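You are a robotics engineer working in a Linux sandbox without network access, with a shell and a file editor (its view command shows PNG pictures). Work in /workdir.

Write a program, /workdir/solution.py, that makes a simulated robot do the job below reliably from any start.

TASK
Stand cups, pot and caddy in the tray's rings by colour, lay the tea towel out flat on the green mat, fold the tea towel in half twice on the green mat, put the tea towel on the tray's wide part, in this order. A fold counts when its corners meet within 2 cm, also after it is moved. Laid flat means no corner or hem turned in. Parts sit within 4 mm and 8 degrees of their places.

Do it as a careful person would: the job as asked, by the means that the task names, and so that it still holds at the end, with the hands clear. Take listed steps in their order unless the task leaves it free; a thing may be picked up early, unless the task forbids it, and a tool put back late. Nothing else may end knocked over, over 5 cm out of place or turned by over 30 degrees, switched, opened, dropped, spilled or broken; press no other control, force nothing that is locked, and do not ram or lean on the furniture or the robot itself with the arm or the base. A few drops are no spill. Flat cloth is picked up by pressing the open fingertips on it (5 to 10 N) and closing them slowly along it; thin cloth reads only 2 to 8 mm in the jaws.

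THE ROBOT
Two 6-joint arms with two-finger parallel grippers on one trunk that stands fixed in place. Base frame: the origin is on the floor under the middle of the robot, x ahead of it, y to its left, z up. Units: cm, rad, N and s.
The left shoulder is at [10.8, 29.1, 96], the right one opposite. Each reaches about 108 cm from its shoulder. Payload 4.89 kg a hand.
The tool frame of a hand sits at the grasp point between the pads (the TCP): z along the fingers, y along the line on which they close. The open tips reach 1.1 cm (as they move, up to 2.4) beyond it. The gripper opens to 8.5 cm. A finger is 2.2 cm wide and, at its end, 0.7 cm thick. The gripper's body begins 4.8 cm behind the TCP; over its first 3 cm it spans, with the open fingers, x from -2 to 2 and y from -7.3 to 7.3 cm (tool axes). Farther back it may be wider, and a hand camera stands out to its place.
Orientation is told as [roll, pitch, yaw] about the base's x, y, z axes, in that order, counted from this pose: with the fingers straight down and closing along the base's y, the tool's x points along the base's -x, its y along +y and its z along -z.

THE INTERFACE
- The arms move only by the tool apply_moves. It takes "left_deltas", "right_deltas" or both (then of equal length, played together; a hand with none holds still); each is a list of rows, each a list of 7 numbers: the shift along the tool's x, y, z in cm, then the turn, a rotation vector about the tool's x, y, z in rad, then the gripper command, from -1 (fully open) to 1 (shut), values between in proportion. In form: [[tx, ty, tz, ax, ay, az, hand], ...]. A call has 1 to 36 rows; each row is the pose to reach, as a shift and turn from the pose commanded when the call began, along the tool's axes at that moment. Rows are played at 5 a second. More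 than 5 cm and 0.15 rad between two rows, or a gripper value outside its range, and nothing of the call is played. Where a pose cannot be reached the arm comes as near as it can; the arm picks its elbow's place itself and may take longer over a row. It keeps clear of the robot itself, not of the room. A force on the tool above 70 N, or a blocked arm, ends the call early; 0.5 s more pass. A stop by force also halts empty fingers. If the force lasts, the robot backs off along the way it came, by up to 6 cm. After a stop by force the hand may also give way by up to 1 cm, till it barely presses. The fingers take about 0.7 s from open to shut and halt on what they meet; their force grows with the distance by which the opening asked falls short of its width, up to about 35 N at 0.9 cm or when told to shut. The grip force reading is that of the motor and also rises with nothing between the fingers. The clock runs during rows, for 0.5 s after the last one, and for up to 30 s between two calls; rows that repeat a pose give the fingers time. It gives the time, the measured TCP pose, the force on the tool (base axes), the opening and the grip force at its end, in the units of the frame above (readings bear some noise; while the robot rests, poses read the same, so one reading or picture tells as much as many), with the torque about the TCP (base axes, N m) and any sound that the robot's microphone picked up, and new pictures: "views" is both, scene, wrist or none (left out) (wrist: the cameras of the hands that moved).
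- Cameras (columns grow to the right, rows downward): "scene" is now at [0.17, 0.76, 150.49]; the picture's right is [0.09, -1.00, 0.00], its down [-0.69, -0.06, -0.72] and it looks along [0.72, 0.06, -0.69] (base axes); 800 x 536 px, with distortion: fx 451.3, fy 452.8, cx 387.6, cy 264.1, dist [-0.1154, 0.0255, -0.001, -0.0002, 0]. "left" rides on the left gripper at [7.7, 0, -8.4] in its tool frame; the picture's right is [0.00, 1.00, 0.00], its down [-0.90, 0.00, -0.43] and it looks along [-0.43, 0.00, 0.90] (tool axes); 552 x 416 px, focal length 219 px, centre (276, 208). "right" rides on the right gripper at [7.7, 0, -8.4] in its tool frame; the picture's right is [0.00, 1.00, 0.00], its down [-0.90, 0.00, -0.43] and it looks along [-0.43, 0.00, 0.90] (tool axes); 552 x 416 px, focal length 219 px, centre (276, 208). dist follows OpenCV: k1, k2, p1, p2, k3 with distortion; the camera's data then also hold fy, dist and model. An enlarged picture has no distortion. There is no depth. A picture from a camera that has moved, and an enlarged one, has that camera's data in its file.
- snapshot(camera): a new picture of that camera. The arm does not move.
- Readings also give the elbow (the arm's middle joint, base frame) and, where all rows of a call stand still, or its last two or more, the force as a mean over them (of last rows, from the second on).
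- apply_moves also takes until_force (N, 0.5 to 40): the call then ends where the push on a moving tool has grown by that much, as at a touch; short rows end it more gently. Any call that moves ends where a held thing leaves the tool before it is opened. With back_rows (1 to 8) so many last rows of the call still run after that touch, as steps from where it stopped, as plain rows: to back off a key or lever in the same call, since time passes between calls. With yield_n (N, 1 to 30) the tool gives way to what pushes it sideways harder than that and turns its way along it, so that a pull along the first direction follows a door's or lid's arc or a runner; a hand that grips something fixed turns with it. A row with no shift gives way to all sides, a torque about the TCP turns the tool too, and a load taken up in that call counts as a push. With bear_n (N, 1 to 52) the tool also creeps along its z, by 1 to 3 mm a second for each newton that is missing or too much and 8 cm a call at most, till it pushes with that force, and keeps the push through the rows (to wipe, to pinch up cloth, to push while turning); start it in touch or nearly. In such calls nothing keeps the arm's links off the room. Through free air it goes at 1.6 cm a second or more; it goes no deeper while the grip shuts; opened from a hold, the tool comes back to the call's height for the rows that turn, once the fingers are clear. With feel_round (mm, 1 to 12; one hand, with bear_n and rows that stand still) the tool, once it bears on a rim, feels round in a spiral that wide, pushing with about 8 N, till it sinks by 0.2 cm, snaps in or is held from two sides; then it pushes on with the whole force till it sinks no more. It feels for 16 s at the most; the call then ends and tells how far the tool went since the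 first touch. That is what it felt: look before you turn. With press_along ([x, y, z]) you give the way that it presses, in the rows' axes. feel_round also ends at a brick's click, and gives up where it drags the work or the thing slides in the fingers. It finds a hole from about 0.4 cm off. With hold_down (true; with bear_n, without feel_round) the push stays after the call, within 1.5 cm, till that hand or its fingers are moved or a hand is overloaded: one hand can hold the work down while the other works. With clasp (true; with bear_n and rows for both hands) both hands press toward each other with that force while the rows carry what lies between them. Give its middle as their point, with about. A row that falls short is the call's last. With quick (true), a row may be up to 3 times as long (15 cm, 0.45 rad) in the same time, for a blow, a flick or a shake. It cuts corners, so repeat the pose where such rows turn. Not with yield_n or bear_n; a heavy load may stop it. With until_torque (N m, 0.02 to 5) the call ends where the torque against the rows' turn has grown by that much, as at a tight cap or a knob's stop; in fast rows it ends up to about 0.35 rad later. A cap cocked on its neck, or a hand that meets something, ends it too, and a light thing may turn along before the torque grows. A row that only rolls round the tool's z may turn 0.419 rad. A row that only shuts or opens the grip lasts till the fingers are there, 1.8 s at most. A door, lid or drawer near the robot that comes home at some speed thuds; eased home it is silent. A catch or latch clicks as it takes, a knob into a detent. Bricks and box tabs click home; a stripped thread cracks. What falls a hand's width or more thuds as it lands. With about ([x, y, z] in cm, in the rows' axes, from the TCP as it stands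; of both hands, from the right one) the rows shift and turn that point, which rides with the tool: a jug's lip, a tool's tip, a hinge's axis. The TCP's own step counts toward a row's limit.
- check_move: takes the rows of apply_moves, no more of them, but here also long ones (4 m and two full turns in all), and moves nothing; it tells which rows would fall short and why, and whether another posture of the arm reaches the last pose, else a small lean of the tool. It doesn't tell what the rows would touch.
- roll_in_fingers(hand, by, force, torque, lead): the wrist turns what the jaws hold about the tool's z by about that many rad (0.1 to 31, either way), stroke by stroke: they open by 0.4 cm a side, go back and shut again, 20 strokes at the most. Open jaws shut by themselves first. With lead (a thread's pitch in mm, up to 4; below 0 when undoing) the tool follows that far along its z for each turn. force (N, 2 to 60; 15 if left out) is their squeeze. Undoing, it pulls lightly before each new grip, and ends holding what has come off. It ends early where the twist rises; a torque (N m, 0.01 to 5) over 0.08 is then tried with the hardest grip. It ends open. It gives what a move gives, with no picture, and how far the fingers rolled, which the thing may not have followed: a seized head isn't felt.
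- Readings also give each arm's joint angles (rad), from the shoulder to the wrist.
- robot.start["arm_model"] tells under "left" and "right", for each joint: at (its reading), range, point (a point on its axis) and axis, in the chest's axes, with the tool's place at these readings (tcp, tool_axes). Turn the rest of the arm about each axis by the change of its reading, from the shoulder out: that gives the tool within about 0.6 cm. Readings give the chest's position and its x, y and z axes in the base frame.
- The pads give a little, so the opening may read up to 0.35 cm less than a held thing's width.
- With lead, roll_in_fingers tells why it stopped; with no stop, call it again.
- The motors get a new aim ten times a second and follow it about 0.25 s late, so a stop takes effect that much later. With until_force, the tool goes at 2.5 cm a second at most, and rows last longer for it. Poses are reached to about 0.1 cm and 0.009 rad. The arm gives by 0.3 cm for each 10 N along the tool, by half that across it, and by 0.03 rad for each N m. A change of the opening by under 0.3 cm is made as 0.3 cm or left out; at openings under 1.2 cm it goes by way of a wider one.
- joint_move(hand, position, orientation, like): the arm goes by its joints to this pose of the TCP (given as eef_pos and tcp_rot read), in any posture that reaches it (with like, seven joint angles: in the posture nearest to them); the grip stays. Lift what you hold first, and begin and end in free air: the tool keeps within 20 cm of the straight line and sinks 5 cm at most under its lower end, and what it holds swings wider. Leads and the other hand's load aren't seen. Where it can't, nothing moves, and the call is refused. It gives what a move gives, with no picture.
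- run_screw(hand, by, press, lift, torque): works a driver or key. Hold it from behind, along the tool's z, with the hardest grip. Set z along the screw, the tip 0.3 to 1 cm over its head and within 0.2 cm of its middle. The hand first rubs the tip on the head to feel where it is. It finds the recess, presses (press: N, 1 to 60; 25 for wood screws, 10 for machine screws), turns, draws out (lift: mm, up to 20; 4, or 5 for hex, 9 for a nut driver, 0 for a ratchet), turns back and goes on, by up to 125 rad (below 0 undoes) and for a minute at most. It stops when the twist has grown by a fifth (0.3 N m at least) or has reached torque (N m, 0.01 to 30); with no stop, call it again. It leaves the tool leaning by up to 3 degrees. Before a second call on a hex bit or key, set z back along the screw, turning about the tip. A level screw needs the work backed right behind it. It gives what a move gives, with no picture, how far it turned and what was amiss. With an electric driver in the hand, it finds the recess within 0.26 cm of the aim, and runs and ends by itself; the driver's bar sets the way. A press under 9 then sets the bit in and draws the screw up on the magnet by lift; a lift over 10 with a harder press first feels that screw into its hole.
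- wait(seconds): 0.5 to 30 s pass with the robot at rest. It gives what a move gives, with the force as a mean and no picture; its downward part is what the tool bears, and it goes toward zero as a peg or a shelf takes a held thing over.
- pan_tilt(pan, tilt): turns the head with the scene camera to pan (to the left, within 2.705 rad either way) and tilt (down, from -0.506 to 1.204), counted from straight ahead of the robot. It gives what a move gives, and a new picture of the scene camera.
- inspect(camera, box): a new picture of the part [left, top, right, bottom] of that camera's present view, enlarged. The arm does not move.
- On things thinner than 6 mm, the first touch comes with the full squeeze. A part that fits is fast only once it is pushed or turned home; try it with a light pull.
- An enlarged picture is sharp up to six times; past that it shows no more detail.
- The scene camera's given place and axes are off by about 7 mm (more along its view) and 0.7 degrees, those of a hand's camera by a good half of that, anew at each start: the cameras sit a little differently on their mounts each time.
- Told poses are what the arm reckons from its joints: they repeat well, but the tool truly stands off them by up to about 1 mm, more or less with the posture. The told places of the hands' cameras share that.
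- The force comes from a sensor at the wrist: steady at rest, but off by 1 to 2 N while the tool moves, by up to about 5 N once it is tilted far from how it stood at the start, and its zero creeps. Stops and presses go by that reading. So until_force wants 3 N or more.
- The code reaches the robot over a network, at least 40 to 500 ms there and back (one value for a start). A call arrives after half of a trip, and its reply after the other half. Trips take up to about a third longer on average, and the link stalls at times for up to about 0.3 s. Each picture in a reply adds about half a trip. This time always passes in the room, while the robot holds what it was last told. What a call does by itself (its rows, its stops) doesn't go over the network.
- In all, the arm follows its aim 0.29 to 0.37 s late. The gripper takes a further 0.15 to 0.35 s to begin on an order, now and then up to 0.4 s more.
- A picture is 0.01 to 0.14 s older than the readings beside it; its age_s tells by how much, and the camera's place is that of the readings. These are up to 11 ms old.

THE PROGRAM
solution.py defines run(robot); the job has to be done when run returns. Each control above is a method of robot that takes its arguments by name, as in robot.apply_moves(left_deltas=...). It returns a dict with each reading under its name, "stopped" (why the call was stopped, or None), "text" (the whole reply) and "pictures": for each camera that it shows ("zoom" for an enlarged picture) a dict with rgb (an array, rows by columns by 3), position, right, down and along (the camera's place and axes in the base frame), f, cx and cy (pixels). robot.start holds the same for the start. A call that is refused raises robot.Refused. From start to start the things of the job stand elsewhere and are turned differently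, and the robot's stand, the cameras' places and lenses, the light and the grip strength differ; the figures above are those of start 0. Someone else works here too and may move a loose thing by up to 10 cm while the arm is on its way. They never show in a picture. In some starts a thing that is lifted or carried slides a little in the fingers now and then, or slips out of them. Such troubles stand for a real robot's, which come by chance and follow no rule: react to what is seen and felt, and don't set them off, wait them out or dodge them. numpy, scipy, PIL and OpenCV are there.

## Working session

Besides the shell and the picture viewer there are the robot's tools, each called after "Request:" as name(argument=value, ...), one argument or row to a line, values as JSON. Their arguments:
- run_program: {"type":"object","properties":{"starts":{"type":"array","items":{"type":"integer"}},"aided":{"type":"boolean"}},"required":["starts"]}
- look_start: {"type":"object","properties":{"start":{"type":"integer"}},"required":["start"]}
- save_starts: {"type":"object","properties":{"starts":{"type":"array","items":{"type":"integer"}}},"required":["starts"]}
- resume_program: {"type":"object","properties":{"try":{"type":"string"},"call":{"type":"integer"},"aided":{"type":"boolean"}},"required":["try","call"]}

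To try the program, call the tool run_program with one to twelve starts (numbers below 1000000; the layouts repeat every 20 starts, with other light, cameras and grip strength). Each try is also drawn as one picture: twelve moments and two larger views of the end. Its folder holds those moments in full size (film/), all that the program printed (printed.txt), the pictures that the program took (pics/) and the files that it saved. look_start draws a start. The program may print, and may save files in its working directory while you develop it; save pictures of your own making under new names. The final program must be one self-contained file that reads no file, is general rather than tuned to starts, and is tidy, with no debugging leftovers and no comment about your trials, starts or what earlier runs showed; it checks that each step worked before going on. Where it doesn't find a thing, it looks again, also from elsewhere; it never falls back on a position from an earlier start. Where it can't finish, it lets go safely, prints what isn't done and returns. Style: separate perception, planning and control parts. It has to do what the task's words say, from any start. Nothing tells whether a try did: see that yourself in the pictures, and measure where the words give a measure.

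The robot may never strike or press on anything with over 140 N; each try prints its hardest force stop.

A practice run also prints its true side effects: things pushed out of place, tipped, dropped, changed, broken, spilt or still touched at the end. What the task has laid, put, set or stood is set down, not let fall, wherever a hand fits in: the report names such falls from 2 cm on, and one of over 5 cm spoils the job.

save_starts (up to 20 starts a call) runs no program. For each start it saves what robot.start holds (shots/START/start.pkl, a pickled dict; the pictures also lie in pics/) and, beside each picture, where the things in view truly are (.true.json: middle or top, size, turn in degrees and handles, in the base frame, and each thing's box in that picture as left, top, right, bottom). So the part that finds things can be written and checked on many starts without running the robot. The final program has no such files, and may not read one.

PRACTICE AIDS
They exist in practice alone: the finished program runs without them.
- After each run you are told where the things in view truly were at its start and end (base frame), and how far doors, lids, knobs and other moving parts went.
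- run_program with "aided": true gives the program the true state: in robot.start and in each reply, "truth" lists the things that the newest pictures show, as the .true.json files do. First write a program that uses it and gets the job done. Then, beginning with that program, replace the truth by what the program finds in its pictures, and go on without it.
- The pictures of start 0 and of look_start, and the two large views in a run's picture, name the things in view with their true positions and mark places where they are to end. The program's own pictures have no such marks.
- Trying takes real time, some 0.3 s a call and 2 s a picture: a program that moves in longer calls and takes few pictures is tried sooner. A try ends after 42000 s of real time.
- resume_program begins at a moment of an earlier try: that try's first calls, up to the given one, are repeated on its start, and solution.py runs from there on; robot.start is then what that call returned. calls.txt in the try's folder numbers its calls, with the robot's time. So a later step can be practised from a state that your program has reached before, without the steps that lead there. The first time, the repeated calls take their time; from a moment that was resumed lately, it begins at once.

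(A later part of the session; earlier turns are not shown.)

```bash
cd /workdir; wc -l src/*.py; cat build.sh
```

```text
    16 src/00_head.py
   190 src/10_geometry.py
   144 src/20_camera.py
   131 src/22_mat.py
   120 src/24_outlines.py
   223 src/26_things.py
   191 src/30_towel.py
   106 src/40_reach.py
   102 src/42_grasps.py
   151 src/44_pinches.py
    87 src/45_strokes.py
   131 src/46_tracks.py
   148 src/60_rig.py
   100 src/62_cloth.py
   108 src/70_table.py
   161 src/72_tea_set.py
   116 src/74_towel.py
   112 src/75_flat.py
   161 src/76_folds.py
    34 src/90_run.py
  2532 total
#!/bin/bash
# ./build.sh -> final solution.py ; ./build.sh dev [extra.py] -> with logging wrapper
cd /workdir
cat src/*.py > solution.py
if [ "$1" = dev ]; then
  sed '/^#EXTRA#/,$d' exp/dev.py >> solution.py
  shift; for f in "$@"; do cat "$f" >> solution.py; done
  sed '1,/^#EXTRA#/d' exp/dev.py >> solution.py
fi
python3 -m py_compile solution.py && wc -l solution.py; rm -rf __pycache__
```

```bash
cd /workdir; cat exp/z8.py; cat src/76_folds.py
```

```text
RUN = int(_os.path.basename(_os.getcwd()).split('_')[0]) if 'start' in _os.getcwd() else 0
def snap(rig, tag, c=None, r=14, z=74.0, cam='scene'):
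    c = tc().mean(axis=0) if c is None else c
    rig.picture(cam, at_height(c + square_of_shifts(r, 2 * r)[:, :2], z)); log('SNAP', tag, _tz(), _spread())
TO_MIDDLE = 7.4; SWING = [0.0]
def end_pose(z, middle, angle, height, pitch, opening=0.0):
    level = Pose(np.zeros(3), angle + SWING[0] + math.pi / 2, math.pi / 2 * heading(angle + SWING[0]))
    axes = turn(at_height(pitch * left_of(heading(angle)), 0.0)) @ level.axes
    tip = at_height(middle - TO_MIDDLE * heading(angle), z + height)
    return Pose.from_axes(tip - axes @ (0.0, opening / 2, tip_reach(opening)), axes, level.yaw)
def least_pitch(arm, z, middle, angle, height, least):
    for pitch in np.arange(least, 2.4, 0.04):
        if arm.reaches(end_pose(z, middle, angle, height, pitch)): return pitch
    raise Trouble('out of reach')
def plan_tow(arms, table, tray, y0, p0=0.95):
    place = tray.wide_part; way = place.along * np.sign(place.along @ (AHEAD + LEFTWARD)); angle = angle_of(way) - math.pi
    lengthwise = way[0] > 0.7
    p0 = 1.2 if lengthwise else p0
    SWING[0] = 0.0 if lengthwise else next(SWING[0] for SWING[0] in np.arange(0, 0.7, 0.05) if all(arms['left'].reaches(end_pose(table.z, place.centre + g * way, angle, 2.0, p0)) for g in (4.0, -36.0)))
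    start = place.centre - (27.0 if lengthwise else 36.0) * way
    pivot = np.array([table.edge_x + 16.0, min(y0, table.left_y - 13.0)])
    st = [(table.edge_x - 1.4 + TO_MIDDLE, y0, 0.0), *np.linspace((*pivot, 0.0), (*pivot, angle), 9)]
    if lengthwise: st += [(start[0] - 1.0, table.left_y - 8.0, angle), (start[0] - 1.0, start[1] - 6.0, angle)]
    st.append((*start, angle))
    st = np.array(st)
    left = [end_pose(table.z, s[:2], s[2], 1.5, least_pitch(arms['left'], table.z, s[:2], s[2], 1.5, p0)) for s in st]
    leans = [l for l in sorted(LEANS, key=lambda l: abs(l + (0.45 if lengthwise else 0)))]
    for lean in leans:
        right = [fingertips_on(s[:2] + 4.0 * heading(s[2]), table.z + 0.3, s[2] + math.pi / 2, lean * min(1, abs(s[2]) / 1.5 if lengthwise else 1), WIDE_OPENING) for s in st]
        if all(can_set_down(arms['right'], p) for p in right): break
    else: raise Trouble('right out of reach')
    def at(back, height, opening=0.0, pitch=None):
        m = place.centre - back * way
        return m, angle, height, pitch or least_pitch(arms['left'], table.z, m, angle, height, p0), opening
    first = (place.centre - start) @ way
    towing = [at(first - 1.0, 3.0), at(min(26.0, first - 2.5), 5.5), at(19.0, 5.5), at(14.0, 2.6), at(4.0, 2.1), at(-0.3, 1.9)]
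    p = least_pitch(arms['left'], table.z, place.centre + 4.0 * way, angle, 2.0, p0)
    going = [*(at(-0.3, 1.9, o, towing[-1][3]) for o in (1.3, 1.3, 1.3, 1.8, 2.4, 2.4)), *(at(-0.3 - 3.6 * k, 1.9, 2.4, towing[-1][3] + k * (p - towing[-1][3])) for k in np.linspace(0, 1, 9)[1:])]
    log('TOW swing', SWING[0], 'lean', round(lean, 2), 'pitches', np.round([t[3] for t in towing], 2), round(p, 2))
    return dict(left=left, right=right), towing, going
def press_slide_with(rig, table, paths, pace=1.2, force=8.0):
    rig.preset(['right'], WIDE_OPENING)
    first = paths['right'][0]
    rig.move({'right': [first.raised_to(table.clear_z + 3), first.shifted(3.5 * UP)]})
    rig.move({'right': [first.shifted(0.4 * UP)], 'left': paths['left'][:1]}, GENTLE)
    rig.play({'right': [rig.pose('right')] * 5}, bear_n=force)
    rows = path_rows(paths, pace)
    for i in range(0, len(rows['left']), 24):
        lack = force - rig.reply['right_ft_force'][2]
        above = ((rig.pose('right').position - rows['right'][max(i - 1, 0)].position)[2] - np.clip(lack / 40, -0.2, 0.2)) * UP
        if not rig.play({'left': rows['left'][i:i + 24], 'right': [p.shifted(above) for p in rows['right'][i:i + 24]]}): raise Trouble(rig.reply['stopped'])
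        if i % 48 == 0: snap(rig, 'rigid', rig.tip('right')[:2])
    rig.rise(['right'], table.clear_z + 3); rig.park(['right'])
def transfer(rig, table, ts, packet):
    rig.park(HANDS); tray = ts.tray
    plan_tow(rig.arms, table, tray, table.left_y - 13.0)
    grip = grip_closed_end(rig, table, packet, SWING[0]); snap(rig, 'jaws', rig.tip('left')[:2] + (7, 0))
    paths, towing, going = plan_tow(rig.arms, table, tray, grip.lane)
    press_slide_with(rig, table, paths); check_hold(rig, ['left']); snap(rig, 'lined up', towing[0][0])
    for part in (towing[:3], towing[3:4], towing[4:]):
        carry_cloth(rig, {'left': [end_pose(table.z, *s) for s in part]}, 1.2); snap(rig, 'tow', part[-1][0])
    rig.preset(['left'], going[-1][-1]); rig.play({'left': [end_pose(table.z, *s) for s in going]}, [s[-1] for s in going])
    rig.rise(['left'], table.clear_z)
    look_at_wide_part(rig, tray)
def run(robot):
    rig, table, st = _restore(robot, '026_start37'); ts = _unpack(st['tea_set'])
    rig.rise(HANDS, 85)
    try:
        packet = look_at_mat(rig, table)
        if packet.area > 450: packet = fold_second(rig, table, packet)
        transfer(rig, table, ts, packet)
    except Trouble as t: log('TROUBLE', t); snap(rig, 'trouble', rig.tip('left')[:2])


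# ======================================================================================
# The job: folding the towel in half twice
# ======================================================================================

def fold_first(rig, table, flat):
    """Halves the towel's length: lifts it by its middle line so that the halves hang together,
    and lays them out with the crease on the left. Returns a new look at it.

    The hands lean with the cloth: round a sharp bend at the fingers, the halves would shift.
    """
    pinches = plan_crease(rig.arms, flat, table.z)
    take_cloth(rig, pinches, table.clear_z)
    hold, hang, lean = Hold(pinches), TOWEL_LENGTH / 2 - 0.7, 0.6
    hold.span -= 0.2
    travel, x, base = hang + 10.5, flat_middle(table)[0] - 1.5, rig.arms["right"].base
    in_reach = base[1] + math.sqrt(max(88.0 ** 2 - (x + hold.span / 2 - base[0]) ** 2, 0.0))
    first = np.array([x, np.clip(in_reach, table.mat.centre[1], table.left_y - 6.0) - travel])
    carry_cloth(rig, hold.paths(hold.lifting(first, math.pi, table.z, hang + 2.8)), STEADY)
    carry_cloth(rig, hold.paths([
        (first + gone * LEFTWARD, table.z + height, math.pi, -lean * min(gone / hang, 1.0) * LEFTWARD)
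        for gone, height in laying_track(hang, travel, 1.0 + lean)[1:]]), 2.5)
    release_cloth(rig, HANDS, table.clear_z)
    half = look_at_mat(rig, table)
    if not half.is_folded_to(TOWEL_WIDTH, TOWEL_LENGTH / 2, 1.2):
        raise Trouble("the towel's corners do not meet after the first fold")
    for corner in half.corners[:2]:
        scoop_cloth(rig, {"right": plan_scoop(rig.arms["right"], corner, table.z + 0.5)}, table.clear_z)
    return half


def grip_near_hems(rig, table, half):
    """Slides the half-folded towel till its near hems hang over the table's edge and takes both
    by their faces, which a pinch from above can't. Returns the grips."""
    goal = np.array([table.edge_x - OVERHANG + TOWEL_WIDTH,
                     min(table.left_y - 2.0 - TOWEL_LENGTH / 4, 0.0)])
    for _ in range(5):
        if half.area < 0.3 * TOWEL_AREA or abs(half.quadrangle.breadths[0] - TOWEL_LENGTH / 2) > 1.5:
            break
        outline = half.quadrangle
        if (np.abs(outline.point(1, 0) - goal) > (0.6, 2.0)).any() or abs(outline.heading) > 0.035:
            half = hang_over_edge(rig, table, half, goal[1])
            continue
        grips = plan_hem_grips(outline.point(-1, 0)[1], outline.breadths[1] - 4.6, table.z)
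        if take_hem(rig, grips, hem_approach(table.edge_x, OVERHANG + 0.1, 2.7, 0.42), table.clear_z):
            return grips
        half = look_at_mat(rig, table)
    raise Trouble("the half-folded towel's hems could not be gripped")


def sight_far_hem(rig, table, hand, expected_x):
    """Where the far hem lies ahead of a hand that has the near one in the air."""
    patch = Rectangle(np.array([expected_x - 1.0, rig.tip(hand)[1] - SIDE[hand]]), AHEAD, 12.0, 4.0)
    view = rig.look(hand, at_height(patch.corners(2.0), table.z))
    xs = TowelView(view, patch, table.z + 0.1, is_green).outline[:, 0]
    if len(xs) == 0 or abs(xs.max() - expected_x) > 3.0:
        return expected_x
    return np.median(xs[xs > xs.max() - 0.8])


def fold_second(rig, table, half):
    """Halves the towel's width: carries the near hems over to the far ones. Returns a new look.

    Drawn taut toward the robot, the cloth's length up to the far hem tells how much of it the
    jaws hold. The open end's layers may lie a little apart; then their middle counts.
    """
    layers_apart = np.array([0.0, max(half.quadrangle.depths[0] - half.quadrangle.depths[1], 0.0)])
    grips = grip_near_hems(rig, table, half)
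    taut_x, usual_length = max(table.edge_x - 6.2, NEAREST_TIP_X), TOWEL_WIDTH - 3.4
    carry_cloth(rig, grip_paths(grips, [(taut_x, 3.0, 0.95, 0.0)]), GENTLE)
    stretch = pull_taut(rig, TOWEL_LENGTH / 2, 0.15) - 0.5 - grips["left"].lane + grips["right"].lane
    for hand, grip in grips.items():
        grip.lane += SIDE[hand] * stretch / 2
    crease_x, radius = taut_x + usual_length - TOWEL_WIDTH / 2, usual_length + 0.9 - TOWEL_WIDTH / 2
    carry_cloth(rig, grip_paths(grips, [(crease_x - 0.58 * radius, 0.58 * radius, 1.1, 0.0),
                                        (crease_x, 0.95 * radius, 1.55, 0.0)]), 1.5)
    far_x = np.array([sight_far_hem(rig, table, hand, taut_x + usual_length)
                      for hand in HANDS]) - layers_apart / 2
    last_x = 2 * far_x - taut_x - TOWEL_WIDTH - 0.3
    pitch = steepest_pitch(rig.arms, grips, last_x, 1.9, 2.15)
    carry_cloth(rig, grip_paths(grips, [(last_x - 0.4 * radius, 0.6 * radius, min(pitch, 1.9), 0.0),
                                        (last_x, 1.9, pitch, 0.0)]), 1.2)
    opening, wiping = hem_release(last_x, pitch, far_x)
    work_jaws(rig, grips, opening)
    rig.move(grip_paths(grips, wiping), 0.35)
    rig.rise(HANDS, table.clear_z)
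    packet = look_at_mat(rig, table)
    if not packet.is_folded_to(TOWEL_LENGTH / 2, TOWEL_WIDTH / 2, 1.2):
        raise Trouble("the towel's corners do not meet after the second fold")
    return packet


# ======================================================================================
# The job: putting the folded towel on the tray
# ======================================================================================

def sight_tray(rig, table, tea_set):
    """Looks with the head whether the tray still stands where it did, and notes it if not."""
    view = rig.look("scene", at_height(tea_set.tray.footprint.corners(8.0), table.z))
    if refine_tray([view], tea_set.tray, tea_set.things)[1] < 0.35:
        tea_set.tray = find_tray([view], *table.tray_side, table.z) or tea_set.tray


def grip_closed_end(rig, table, packet, swing):
    """Turns and slides the packet till its closed end hangs over the table's edge, and takes that
    end by its faces. A pinch would raise a pleat and let the layers shift. Returns the grip."""
    middle, angle = packet.quadrangle.point(0, 0), packet.quadrangle.bearing - math.pi
    goal_x = table.edge_x - PACKET_OVERHANG + TOWEL_LENGTH / 4
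    for _ in range(5):
        if abs(middle[0] - goal_x) > 0.7 or abs(angle) > 0.06:
            stroke = plan_packet_overhang(rig.arms["left"], middle, angle, table.edge_x, table.z + 0.3)
            slide_cloth(rig, {"left": stroke}, WIDE_OPENING, table.clear_z)
        else:
            grip = FaceGrip(table.z, AHEAD, middle[1], swing, -1)
            approach = hem_approach(table.edge_x, PACKET_OVERHANG, 1.9, 0.33)
            if take_hem(rig, {"left": grip}, approach, table.clear_z):
                return grip
        packet = look_at_mat(rig, table)
        if packet.area < 0.1 * TOWEL_AREA or abs(packet.quadrangle.breadths[0] - TOWEL_WIDTH / 2) > 1.5:
            break
        angle = packet.quadrangle.heading
        middle = packet.quadrangle.point(1, 0) - TOWEL_LENGTH / 4 * heading(angle)
    raise Trouble("the folded towel could not be gripped")


def look_at_wide_part(rig, tray):
    place = tray.wide_part
    rig.preset(["left"], FULLY_OPEN)
    rig.go("left", rig.arms["left"].viewpoint(at_height(place.centre, tray.floor_z), 38.0))
    return TowelView(rig.look("left", at_height(place.corners(2.0), tray.floor_z)), place,
                     tray.floor_z + 0.2, is_brownish)


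def put_on_tray(rig, table, tea_set, packet):
    rig.park(HANDS)
    sight_tray(rig, table, tea_set)
    over_tray, laying, letting_go = plan_packet_lay(rig.arms["left"], tea_set.tray, table.farthest_x)
    at_edge = grip_closed_end(rig, table, packet, over_tray.swing)
    carry_cloth(rig, grip_paths({"left": at_edge}, [
        (table.edge_x + x, height, 0.7, 0.0) for x, height in ((-1.0, 8.0), (6.0, 17.0), (12.0, 27.0))]), 2.0)
    for stations, pace in ((laying[:1], 2.0), (laying[1:3], 1.5), (laying[3:], 1.2)):
        carry_cloth(rig, grip_paths({"left": over_tray}, stations), pace)
    work_jaws(rig, {"left": over_tray}, letting_go)
    rig.rise(["left"], table.clear_z)
    if not look_at_wide_part(rig, tea_set.tray).is_folded_to(TOWEL_LENGTH / 2, TOWEL_WIDTH / 2, 1.3):
        raise Trouble("the towel does not lie folded on the tray")


def fold_onto_tray(rig, table, tea_set):
    """Spreads, folds and moves the towel; begins anew if a fold or the move goes wrong."""
    for _ in range(8):
        flat = lay_flat(rig, table, tea_set)
        try:
            packet = fold_second(rig, table, fold_first(rig, table, flat))
            put_on_tray(rig, table, tea_set, packet)
            return
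        except Trouble as trouble:
            print(f"Beginning anew with the towel: {trouble}.")
            free_hands(rig, table)
    raise Trouble("the towel could not be folded and put on the tray")
```

```bash
cd /workdir; cat src/00_head.py src/10_geometry.py src/40_reach.py src/45_strokes.py src/46_tracks.py
```

```text
"""Sets a tea tray: cups, pot and caddy go into their rings, then the tea towel is spread on
the green mat, folded in half twice and laid on the tray's wide part.

Parts: geometry, perception, planning, control, and the job's steps. Units are cm, rad and N,
in the robot's base frame.
"""
import functools
import itertools
import math
from dataclasses import dataclass

import cv2
import numpy as np
from scipy import ndimage, optimize
from scipy.spatial.transform import Rotation



# ======================================================================================
# Geometry
# ======================================================================================

AHEAD, LEFTWARD, UP = np.array([1.0, 0.0]), np.array([0.0, 1.0]), np.array([0.0, 0.0, 1.0])
TOOL_DOWN = np.diag([-1.0, 1.0, -1.0])


def unit(vector):
    vector = np.asarray(vector, float)
    return vector / max(np.linalg.norm(vector), 1e-9)


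def distance(a, b):
    return float(np.linalg.norm(np.asarray(a, float) - np.asarray(b, float)))


def heading(angle):
    return np.array([math.cos(angle), math.sin(angle)])


def angle_of(vector):
    return math.atan2(vector[1], vector[0])


def left_of(vector):
    return np.array([-vector[1], vector[0]])


def rotated(vector, angle):
    return vector[0] * heading(angle) + vector[1] * left_of(heading(angle))


def wrap(angle):
    return (angle + math.pi) % (2 * math.pi) - math.pi


def turn_between(first, second):
    return wrap(angle_of(second) - angle_of(first))


def at_height(xy, z):
    """Points of the plane (any leading shape) as 3D points at height z."""
    xy = np.asarray(xy, float)[..., :2]
    return np.concatenate([xy, np.broadcast_to(z, xy.shape[:-1])[..., None]], axis=-1)


def turn(rotation_vector):
    return Rotation.from_rotvec(rotation_vector).as_matrix()


@dataclass
class Pose:
    """A hand's pose: fingers down, turned by yaw, then leaned the way `lean` points and by
    as many rad as it is long. The jaws close across the yaw's heading; the camera sits behind."""
    position: np.ndarray
    yaw: float = 0.0
    lean: np.ndarray = (0.0, 0.0)

    def __post_init__(self):
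        self.position, self.lean = np.array(self.position, float), np.array(self.lean, float)
        self.axes = turn(at_height(-left_of(self.lean), 0.0)) @ turn(self.yaw * UP) @ TOOL_DOWN

    @classmethod
    def placing(cls, tool_point, place, yaw, lean):
        """The pose that puts a point given in tool axes at a place."""
        return cls(place - cls(np.zeros(3), yaw, lean).axes @ tool_point, yaw, lean)

    @classmethod
    def from_axes(cls, position, axes, yaw_near):
        lean = unit(axes[:2, 2]) * math.acos(min(1.0, -axes[2, 2]))
        upright = turn(at_height(left_of(lean), 0.0)) @ axes
        return cls(position, yaw_near + wrap(angle_of(-upright[:, 0]) - yaw_near), lean)

    def place_of(self, tool_points):
        return self.position + np.asarray(tool_points, float) @ self.axes.T

    def shifted(self, shift):
        return Pose(self.position + shift, self.yaw, self.lean)

    def raised_to(self, z):
        return Pose(at_height(self.position, z), self.yaw, self.lean)

    def toward(self, other, share):
        return Pose(self.position + share * (other.position - self.position),
                    self.yaw + share * (other.yaw - self.yaw),
                    self.lean + share * (other.lean - self.lean))

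    def turn_to(self, other):
        """An upper bound on the angle turned on the way to another pose."""
        return abs(other.yaw - self.yaw) + distance(other.lean, self.lean)

    def gap_to(self, other):
        return distance(self.position, other.position) + 5.0 * self.turn_to(other)


@dataclass
class Rectangle:
    centre: np.ndarray
    along: np.ndarray
    length: float
    width: float

    @classmethod
    def around(cls, points):
        """The smallest rectangle round the points; `along` follows its longer side."""
        centre, (first, second), degrees = cv2.minAreaRect(np.float32(points))
        along = heading(math.radians(degrees))
        if first < second:
            first, second, along = second, first, left_of(along)
        return cls(np.array(centre), along, first, second)

    def point(self, along, across):
        """The point at these shares (-1 to 1) of the half length and half width."""
        return (self.centre + along * self.length / 2 * self.along
                + across * self.width / 2 * left_of(self.along))

    def corners(self, grown=0.0):
        return np.array([self.point(a, b) + grown * (a * self.along + b * left_of(self.along))
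                         for a, b in ((-1, -1), (1, -1), (1, 1), (-1, 1))])

    def margin(self, points):
        """How far inside the outline each point lies; negative outside."""
        offset = np.asarray(points, float)[..., :2] - self.centre
        return np.minimum(self.length / 2 - np.abs(offset @ self.along),
                          self.width / 2 - np.abs(offset @ left_of(self.along)))


@dataclass
class Quadrangle:
    """Four corners: near right, far right, far left, near left."""
    corners: np.ndarray

    @classmethod
    def fitting(cls, points):
        """The quadrangle whose sides pass closest to the points of an outline."""
        rough = Rectangle.around(points).corners()
        rough = np.roll(rough, -np.argmin(rough.sum(axis=1)), axis=0)
        fit = optimize.least_squares(lambda values: cls(values.reshape(4, 2)).margin(points),
                                     rough.ravel(), loss="soft_l1", f_scale=0.2)
        return cls(fit.x.reshape(4, 2))

    @property
    def sides(self):
        return list(zip(self.corners, np.roll(self.corners, -1, axis=0)))

    @property
    def depths(self):
        """The lengths of the right and of the left side."""
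        return np.array([distance(*side) for side in self.sides[0::2]])

    @property
    def breadths(self):
        """The lengths of the far and of the near side."""
        return np.array([distance(*side) for side in self.sides[1::2]])

    @property
    def diagonals(self):
        """Both diagonals, the shorter one first, each as its left end and its right end."""
        return sorted((self.corners[[2, 0]], self.corners[[3, 1]]), key=lambda ends: distance(*ends))

    @property
    def heading(self):
        """The direction from the near side's middle to the far side's."""
        return angle_of(self.point(1, 0) - self.point(-1, 0))

    @property
    def bearing(self):
        """The direction from the right side's middle to the left side's."""
        return angle_of(self.point(0, 1) - self.point(0, -1))

    @property
    def skew(self):
        return distance(*self.diagonals[1]) - distance(*self.diagonals[0])

    def point(self, ahead, aside):
        """The point at these shares (-1 to 1) of the way from the middle to the far and left side."""
        return np.array([(1 + a * ahead) * (1 + b * aside) / 4
                         for a, b in ((-1, -1), (1, -1), (1, 1), (-1, 1))]) @ self.corners

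    def margin(self, points):
        """How far inside the outline each point lies; negative outside."""
        return np.min([(points - a) @ left_of(unit(b - a)) for a, b in self.sides], axis=0)

    def misfit(self, points):
        """How far at most an outline strays from the sides, away from the corners."""
        away = np.linalg.norm(points[:, None] - self.corners, axis=2).min(axis=1) > 6.0
        return np.abs(self.margin(points[away])).max(initial=0.0)


# ======================================================================================
# Planning: what the arms reach, and the hand's shape
# ======================================================================================

HANDS = ("left", "right")
CAMERA_PLACE = np.array([7.7, 0.0, -8.4])
CAMERA_AXES = np.array([[0.0, 1.0, 0.0], [-0.903, 0.0, -0.43], [-0.43, 0.0, 0.903]])
CAMERA_AIM = np.array([-0.243, 0.0, 0.97])
FINGER_HALF_WIDTH, FINGER_THICKNESS = 1.1, 0.75
NEAREST_TIP_X = 46.0  # any nearer, and a hand that points ahead has its wrist at the trunk


class Trouble(Exception):
    """A step cannot go on as it was planned."""


class Arm:
    """Which poses one arm can take, from the robot's description of its joints."""

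    def __init__(self, start, hand):
        model = start["arm_model"][hand]
        points, axes = np.array(model["point"], float), np.array(model["axis"], float)
        tcp, fingers = np.array(model["tcp"], float), np.array(model["tool_axes"][2], float)
        links = np.diff(points[[1, 3, 4]], axis=0)
        self.base = points[0] + start["chest position"]
        self.span = np.linalg.norm(np.cross(links, axes[1]), axis=1).sum()
        self.wrist_length = abs((points[6] - points[5]) @ axes[5])
        self.hand_length = (tcp - points[5]) @ fingers
        self.side_offset = (tcp - self.hand_length * fingers - points[0]) @ axes[1]
        self.roll_limit = model["range"][6][1] - 0.15
        self.turns_yaw = np.array([axes[0, 2], 0, 0, 0, 0, 0, axes[6, 2]])

    def rough_yaw(self, joint_angles):
        """The hand's yaw with its whole turns, which the orientation alone doesn't tell."""
        return float(self.turns_yaw @ joint_angles)

    def outward(self, place):
        return unit(place[:2] - self.base[:2])

    def reaches(self, pose, spare=1.2):
        fingers = pose.axes[:, 2]
        wrist = pose.position - self.hand_length * fingers - self.base
        azimuth = angle_of(wrist) - math.asin(self.side_offset / max(math.hypot(*wrist[:2]), 20))
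        hinge = at_height(left_of(heading(azimuth)), 0.0)
        forearm_end = wrist - self.wrist_length * unit(np.cross(fingers, hinge))
        stretch = np.linalg.norm(np.cross(forearm_end, hinge))
        return stretch < self.span - spare and abs(pose.yaw - azimuth) < self.roll_limit

    def placing(self, tool_point, place, yaw, lean=(0.0, 0.0)):
        """The pose that puts a tool point at a place, leaned outward as far as that takes."""
        for extra in np.arange(0.0, 1.2, 0.04):
            pose = Pose.placing(tool_point, place, yaw, lean + extra * self.outward(place))
            if self.reaches(pose):
                return pose
        raise Trouble(f"{np.round(place)} is out of reach")

    def eased(self, pose):
        """The pose itself or, if it is a little too far, leaned outward about the fingertips."""
        if self.reaches(pose, 0.7):
            return pose
        return self.placing(SHUT_TIP, pose.place_of(SHUT_TIP), pose.yaw, pose.lean)

    def viewpoint(self, target, standoff, yaw=0.0, tilt=0.0):
        """A pose from which the hand's camera has the target in view, clear of the fingers."""
        return self.placing(CAMERA_PLACE + standoff * CAMERA_AIM, target, yaw, tilt * heading(yaw))


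def tip_reach(opening):
    """How far the fingertips stand out beyond the TCP."""
    return math.sqrt(5.7 ** 2 - (opening / 2 - 0.5) ** 2) - 3.3


SHUT_TIP = tip_reach(0.0) * UP


def hand_shape(opening):
    """The hand as balls in tool axes: their centres and radii."""
    tip, inner = tip_reach(opening), opening / 2
    balls = [(x, side * (inner + y), tip - back, 0.0) for side in (-1, 1)
             for x in (-FINGER_HALF_WIDTH, 0.0, FINGER_HALF_WIDTH)
             for y in (0.0, FINGER_THICKNESS) for back in (0.0, 1.2, 2.4, 3.6)]
    balls += [(x, side * (inner + y), tip - back, 0.7) for side in (-1, 1) for x in (-0.7, 0.7)
              for y, back in ((1.0, 4.4), (1.8, 5.4), (2.4, 6.8))]
    balls += [(0.0, y, -6.8, 2.0) for y in np.linspace(-inner - 1, inner + 1, 5)]
    balls += [(0.0, 0.0, z, 4.2) for z in (-11.0, -15.0, -19.0)] + [(0.0, 0.0, -24.0, 6.0)]
    balls += [(CAMERA_PLACE[0], y, CAMERA_PLACE[2] - 1.0, 2.8) for y in (-1.0, 1.0)]
    balls = np.array(balls)
    return balls[:, :3], balls[:, 3]


def path_rows(paths, pace):
    """Poses for each row along the hands' paths, evenly spaced and gentle at both ends."""
    rows = {hand: [] for hand in paths}
    legs = len(next(iter(paths.values()))) - 1
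    for leg in range(legs):
        ends = {hand: path[leg:leg + 2] for hand, path in paths.items()}
        count = math.ceil(max(max(distance(a.position, b.position) / pace, a.turn_to(b) / 0.14)
                              for a, b in ends.values()) + 1e-6)
        marks = list(np.arange(1.0, count + 1))
        if count > 1:
            marks = [0.4] * (leg == 0) + marks[:-1] + [count - 0.4] * (leg == legs - 1) + marks[-1:]
        for hand, (a, b) in ends.items():
            rows[hand] += [a.toward(b, mark / count) for mark in marks]
    return rows


# ======================================================================================
# Planning: strokes of open fingertips that slide and smooth the towel
# ======================================================================================

OVERHANG, PACKET_OVERHANG = 4.9, 5.1


def plan_stroke(arm, stations, offset, yaw, z, opening):
    """Poses of a hand that rides on cloth, at an offset and a yaw in the cloth's own axes.

    Stations tell where these axes are to be in turn: as x, y and angle.
    """
    for lean in LEANS:
        poses = [fingertips_on(station[:2] + rotated(offset, station[2]), z, yaw + station[2], lean,
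                               opening) for station in np.array(stations)]
        if all(can_set_down(arm, pose) for pose in poses):
            return poses
    raise Trouble("a place on the towel is out of reach")


def plan_shift(arm, spot, shift, z):
    return plan_stroke(arm, [(0.0, 0.0, 0.0), (*shift, 0.0)], spot, 0.0, z, PINCH_OPENING)


def plan_slide(arms, towel, way, goal_x, z):
    """Strokes that slide the towel by its leading corners: to goal_x, but at least so far that
    a trailing hem that is turned under rolls out."""
    inside = towel.top.grid[towel.depth > 2.7]
    spots = {hand: inside[np.argmax(inside @ (way + SIDE[hand] * LEFTWARD))] for hand in HANDS}
    if spots["left"][1] - spots["right"][1] < 20:
        raise Trouble("the towel offers no two corners to slide it by")
    wanted = np.array([(goal_x - spot[0]) * way[0] - 2.7 for spot in spots.values()])
    shifts = np.clip(wanted.mean(), 6.5, 13.0) + np.clip(wanted - wanted.mean(), -2.0, 2.0)
    return {hand: plan_shift(arms[hand], spots[hand], shift * way, z)
            for hand, shift in zip(HANDS, shifts)}


def plan_squaring(arms, outline, z):
    """Strokes that draw the ends of a skewed towel's shorter diagonal apart."""
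    ends = outline.diagonals[0]
    way = unit(ends[0] - ends[1])
    return {hand: plan_shift(arms[hand], end - SIDE[hand] * 5.0 * way,
                             SIDE[hand] * (outline.skew / 4 + 0.3) * way, z)
            for hand, end in zip(HANDS, ends)}


def plan_quarter_turn(arms, outline, goal, z):
    """Strokes that turn the spread towel counterclockwise and bring its middle to a goal."""
    stations = np.linspace((*outline.point(0, 0), outline.bearing), (*goal, math.pi), 9)
    return {hand: plan_stroke(arms[hand], stations, 12.0 * side * AHEAD, -math.pi, z, PINCH_OPENING)
            for hand, side in SIDE.items()}


def plan_overhang(arms, outline, edge_x, middle_y, z):
    """Strokes that square the towel to the table's edge and slide its near hem straight over it.

    They go by the far hem, since the near one may be out of sight.
    """
    start = np.array([*outline.point(1, 0), outline.heading])
    end = np.array([edge_x - OVERHANG + TOWEL_WIDTH, middle_y, 0.0])
    run_in = np.clip(start[0] - end[0], 0.0, OVERHANG + 0.3)
    stations = [*np.linspace(start, end + (run_in, 0.0, 0.0), 3), end]
    back, aside = TOWEL_WIDTH - OVERHANG - 0.8 - WIDE_OPENING / 2, outline.breadths[0] / 2 - 1.8
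    return {hand: plan_stroke(arms[hand], stations, (-back, side * aside), -side * math.pi / 2, z,
                              WIDE_OPENING) for hand, side in SIDE.items()}


def plan_packet_overhang(arm, middle, angle, edge_x, z):
    """A stroke that turns the packet's open end ahead and slides its closed end over the edge."""
    turned = (middle[0] + abs(angle), middle[1], 0.0)
    end = (edge_x - PACKET_OVERHANG + TOWEL_LENGTH / 4 - 0.2 * abs(angle), middle[1], 0.0)
    stations = [*np.linspace((*middle, angle), turned, 7), end]
    return plan_stroke(arm, stations, (0.0, 0.0), math.pi / 2, z, WIDE_OPENING)


def plan_scoop(arm, corner, z):
    """Poses that take a fingertip out over a corner and down on it. A flap that stands up there
    or lies on top is lifted over its fold and laid down."""
    flap = max(corner.lack, 1.2)
    insets, heights = np.array([(2 * flap + 0.6, 0.0), (2 * flap - 0.4, 0.2),
                                (flap - 0.3, 0.7 * flap), (0.0, 0.5 * flap), (0.0, -0.1)]).T
    stations = at_height(corner.place + (insets[:, None] - PINCH_OPENING / 2) * corner.inward, 0.0)
    yaw = wrap(2 * angle_of(left_of(corner.inward))) / 2
    poses = plan_stroke(arm, stations, (0.0, 0.0), yaw, z, PINCH_OPENING)
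    return [pose.shifted(height * UP) for pose, height in zip(poses, heights)]


# ======================================================================================
# Planning: the paths that lay, fold and drag the towel
# ======================================================================================

@dataclass
class Hold:
    """Two pinches that are carried as one. A bearing is that from the right one to the left."""
    pinches: dict

    def __post_init__(self):
        left, right = (self.pinches[hand].spot for hand in HANDS)
        self.middle, self.bearing = (left + right) / 2, angle_of(left - right)
        self.span = distance(left, right)

    def paths(self, stations):
        """Each hand's poses at stations of middle, z, bearing and, if given, lean."""
        return {hand: [pinch.at(middle + SIDE[hand] * self.span / 2 * heading(bearing), z,
                                wrap(bearing - self.bearing), *lean)
                       for middle, z, bearing, *lean in stations]
                for hand, pinch in self.pinches.items()}

    def lifting(self, middle, bearing, table_z, height):
        """Stations that lift the cloth clear and then bring it over another place."""
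        return [(self.middle + gone * (middle - self.middle), table_z + risen * height,
                 self.bearing + gone * wrap(bearing - self.bearing))
                for gone, risen in ((0.0, 0.3), (0.1, 0.8), (0.5, 1.0), (1.0, 1.0))]


def laying_track(hang, travel, last_height, glide=9.0):
    """(Distance gone, height) of a hand that lays hanging cloth out behind itself.

    The tail starts well clear and glides onto the table at a shallow angle, so that it isn't
    turned under. At the end the cloth is dragged a little, which smooths it.
    """
    return [(0.0, hang + 2.8), (glide, hang - 0.3 * glide + 1.1),
            (min(0.85 * hang + 0.67 * glide, travel - 4.0), 0.2 * hang + 1.0),
            (travel - 2.0, last_height + 1.0), (travel, last_height)]


@dataclass
class FaceGrip:
    """A hand with its pads along a hem, beyond which the cloth lies in the direction `way`.

    It keeps to a lane that far left of the origin, points by `swing` to the left of the way and
    has its camera on one `side`. A station is the distance along the way and the height over the
    table of the lower fingertip, the fingers' pitch down from level, and the opening.
    """
    table_z: float
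    way: np.ndarray
    lane: float
    swing: float
    side: int

    def pose(self, gone, height, pitch, opening):
        azimuth = angle_of(self.way) + self.swing
        level = Pose(np.zeros(3), azimuth - self.side * math.pi / 2, math.pi / 2 * heading(azimuth))
        axes = turn(at_height(pitch * left_of(self.way), 0.0)) @ level.axes
        tip = at_height(gone * self.way + self.lane * left_of(self.way), self.table_z + height)
        return Pose.from_axes(tip - axes @ (0.0, -self.side * opening / 2, tip_reach(opening)),
                              axes, level.yaw)


def grip_paths(grips, stations):
    """Each hand's poses at stations, whose distance may be one for each hand."""
    return {hand: [grip.pose(np.broadcast_to(gone, len(grips))[index], *rest)
                   for gone, *rest in stations] for index, (hand, grip) in enumerate(grips.items())}


def plan_hem_grips(middle_y, span, table_z):
    """Grips of both hands on a near hem. The hands point a little toward each other, which keeps
    the elbows apart, and to the side on which the hem lies, which spares the wrists."""
    return {hand: FaceGrip(table_z, AHEAD, middle_y + side * span / 2,
                           np.clip(middle_y / 42 - 0.22 * side, -0.22, 0.22), side)
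            for hand, side in SIDE.items()}


def steepest_pitch(arms, grips, x, height, most):
    """How far, up to most, the hands can be pitched with their shut fingertips at a place."""
    for pitch in np.arange(most, math.pi / 2, -0.03):
        paths = grip_paths(grips, [(x, height, pitch, 0.0)])
        if all(arms[hand].reaches(paths[hand][0], 0.8) for hand in grips):
            return pitch
    return math.pi / 2


def hem_approach(edge_x, overhang, under, pitch):
    """Stations that bring the open jaws round the table's edge, the lower fingers passing beneath
    a hem that hangs there and that far under the table; that then lift the hem on those fingers;
    and that shut on it. Any slack left in it would be pinched into a pleat."""
    low = -overhang - 0.55 - (under + 0.3) * math.tan(pitch)
    around = [(-8.0, 13.0, 1.3), (-8.0, 5.0, 1.3), (-6.5, -2.0, 1.0), (-1.5, low + 0.4, pitch + 0.04)]
    lifting = [(under, low, pitch), (under, low + 1.0, pitch), (-0.2, -3.5, pitch + 0.02),
               (-1.8, -1.5, pitch + 0.06)]
    around, lifting = ([(edge_x + x, *rest, FULLY_OPEN) for x, *rest in part]
                       for part in (around, lifting))
    shut = (edge_x - 1.4, 1.0, 0.65, 0.0)
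    return around, lifting, [*np.linspace(lifting[-1], shut, 11)[1:], shut, shut, shut]


def hem_release(x, pitch, far_x):
    """Stations that open the jaws while the hands come upright; and that then wipe the held flap
    down with the near fingers, up to far_x."""
    shares_and_openings = [(0.0, 1.3)] * 3 + [(0.1, 1.8), (0.25, 2.4), (0.45, 3.0), (0.65, 3.6),
                                              (0.85, 4.2), (1.0, 4.5), (1.0, 4.5)]
    opening = [(x, 2.0, pitch + share * (math.pi / 2 - pitch), width)
               for share, width in shares_and_openings]
    return opening, [(far_x - back, height, math.pi / 2, 4.5)
                     for back, height in ((1.8, 1.5), (0.5, 1.0), (0.5, 0.4))]


def plan_packet_lay(arm, tray, farthest_x):
    """The grip with which to lay the hanging packet out in the wide part; the stations for that;
    and those that let go. Its tail is drawn along as it lands, so that it isn't turned under."""
    place = tray.wide_part
    way = place.along * np.sign(place.along @ (AHEAD - LEFTWARD))
    middle, hang = place.centre @ way, TOWEL_LENGTH / 2 - 4.1
    last = middle - TOWEL_LENGTH / 4 + 3.9
    letting_go = [*((last, 1.8, 1.0, opening) for opening in (1.3, 1.3, 1.3, 1.8, 2.4, 2.4)),
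                  *np.linspace((last, 1.8, 1.0, 2.4), (last - 3.6, 2.0, 1.0, 2.4), 9)[1:]]
    for swing, beyond in itertools.product(np.arange(0.0, 0.31, 0.05), np.arange(11.5, 6.0, -0.25)):
        grip, first = FaceGrip(tray.table_z, way, place.centre @ left_of(way), swing, -1), middle + beyond
        laying = [(*station, 0.0) for station in (
            (middle, hang + 9.5, 0.6), (first, hang + 4.0, 0.6), (first, hang + 1.8, 0.6),
            (first - 7.0, hang - 0.6, 0.6), (last + 0.35 * (first - last), 0.62 * hang, 0.8),
            (last + 1.5, 5.0, 1.0), (last, 1.8, 1.0))]
        if all(arm.reaches(pose) and pose.place_of(SHUT_TIP)[0] < farthest_x
               for pose in itertools.starmap(grip.pose, laying + letting_go)):
            return grip, laying, letting_go
    raise Trouble("the tray's wide part is out of reach")
```

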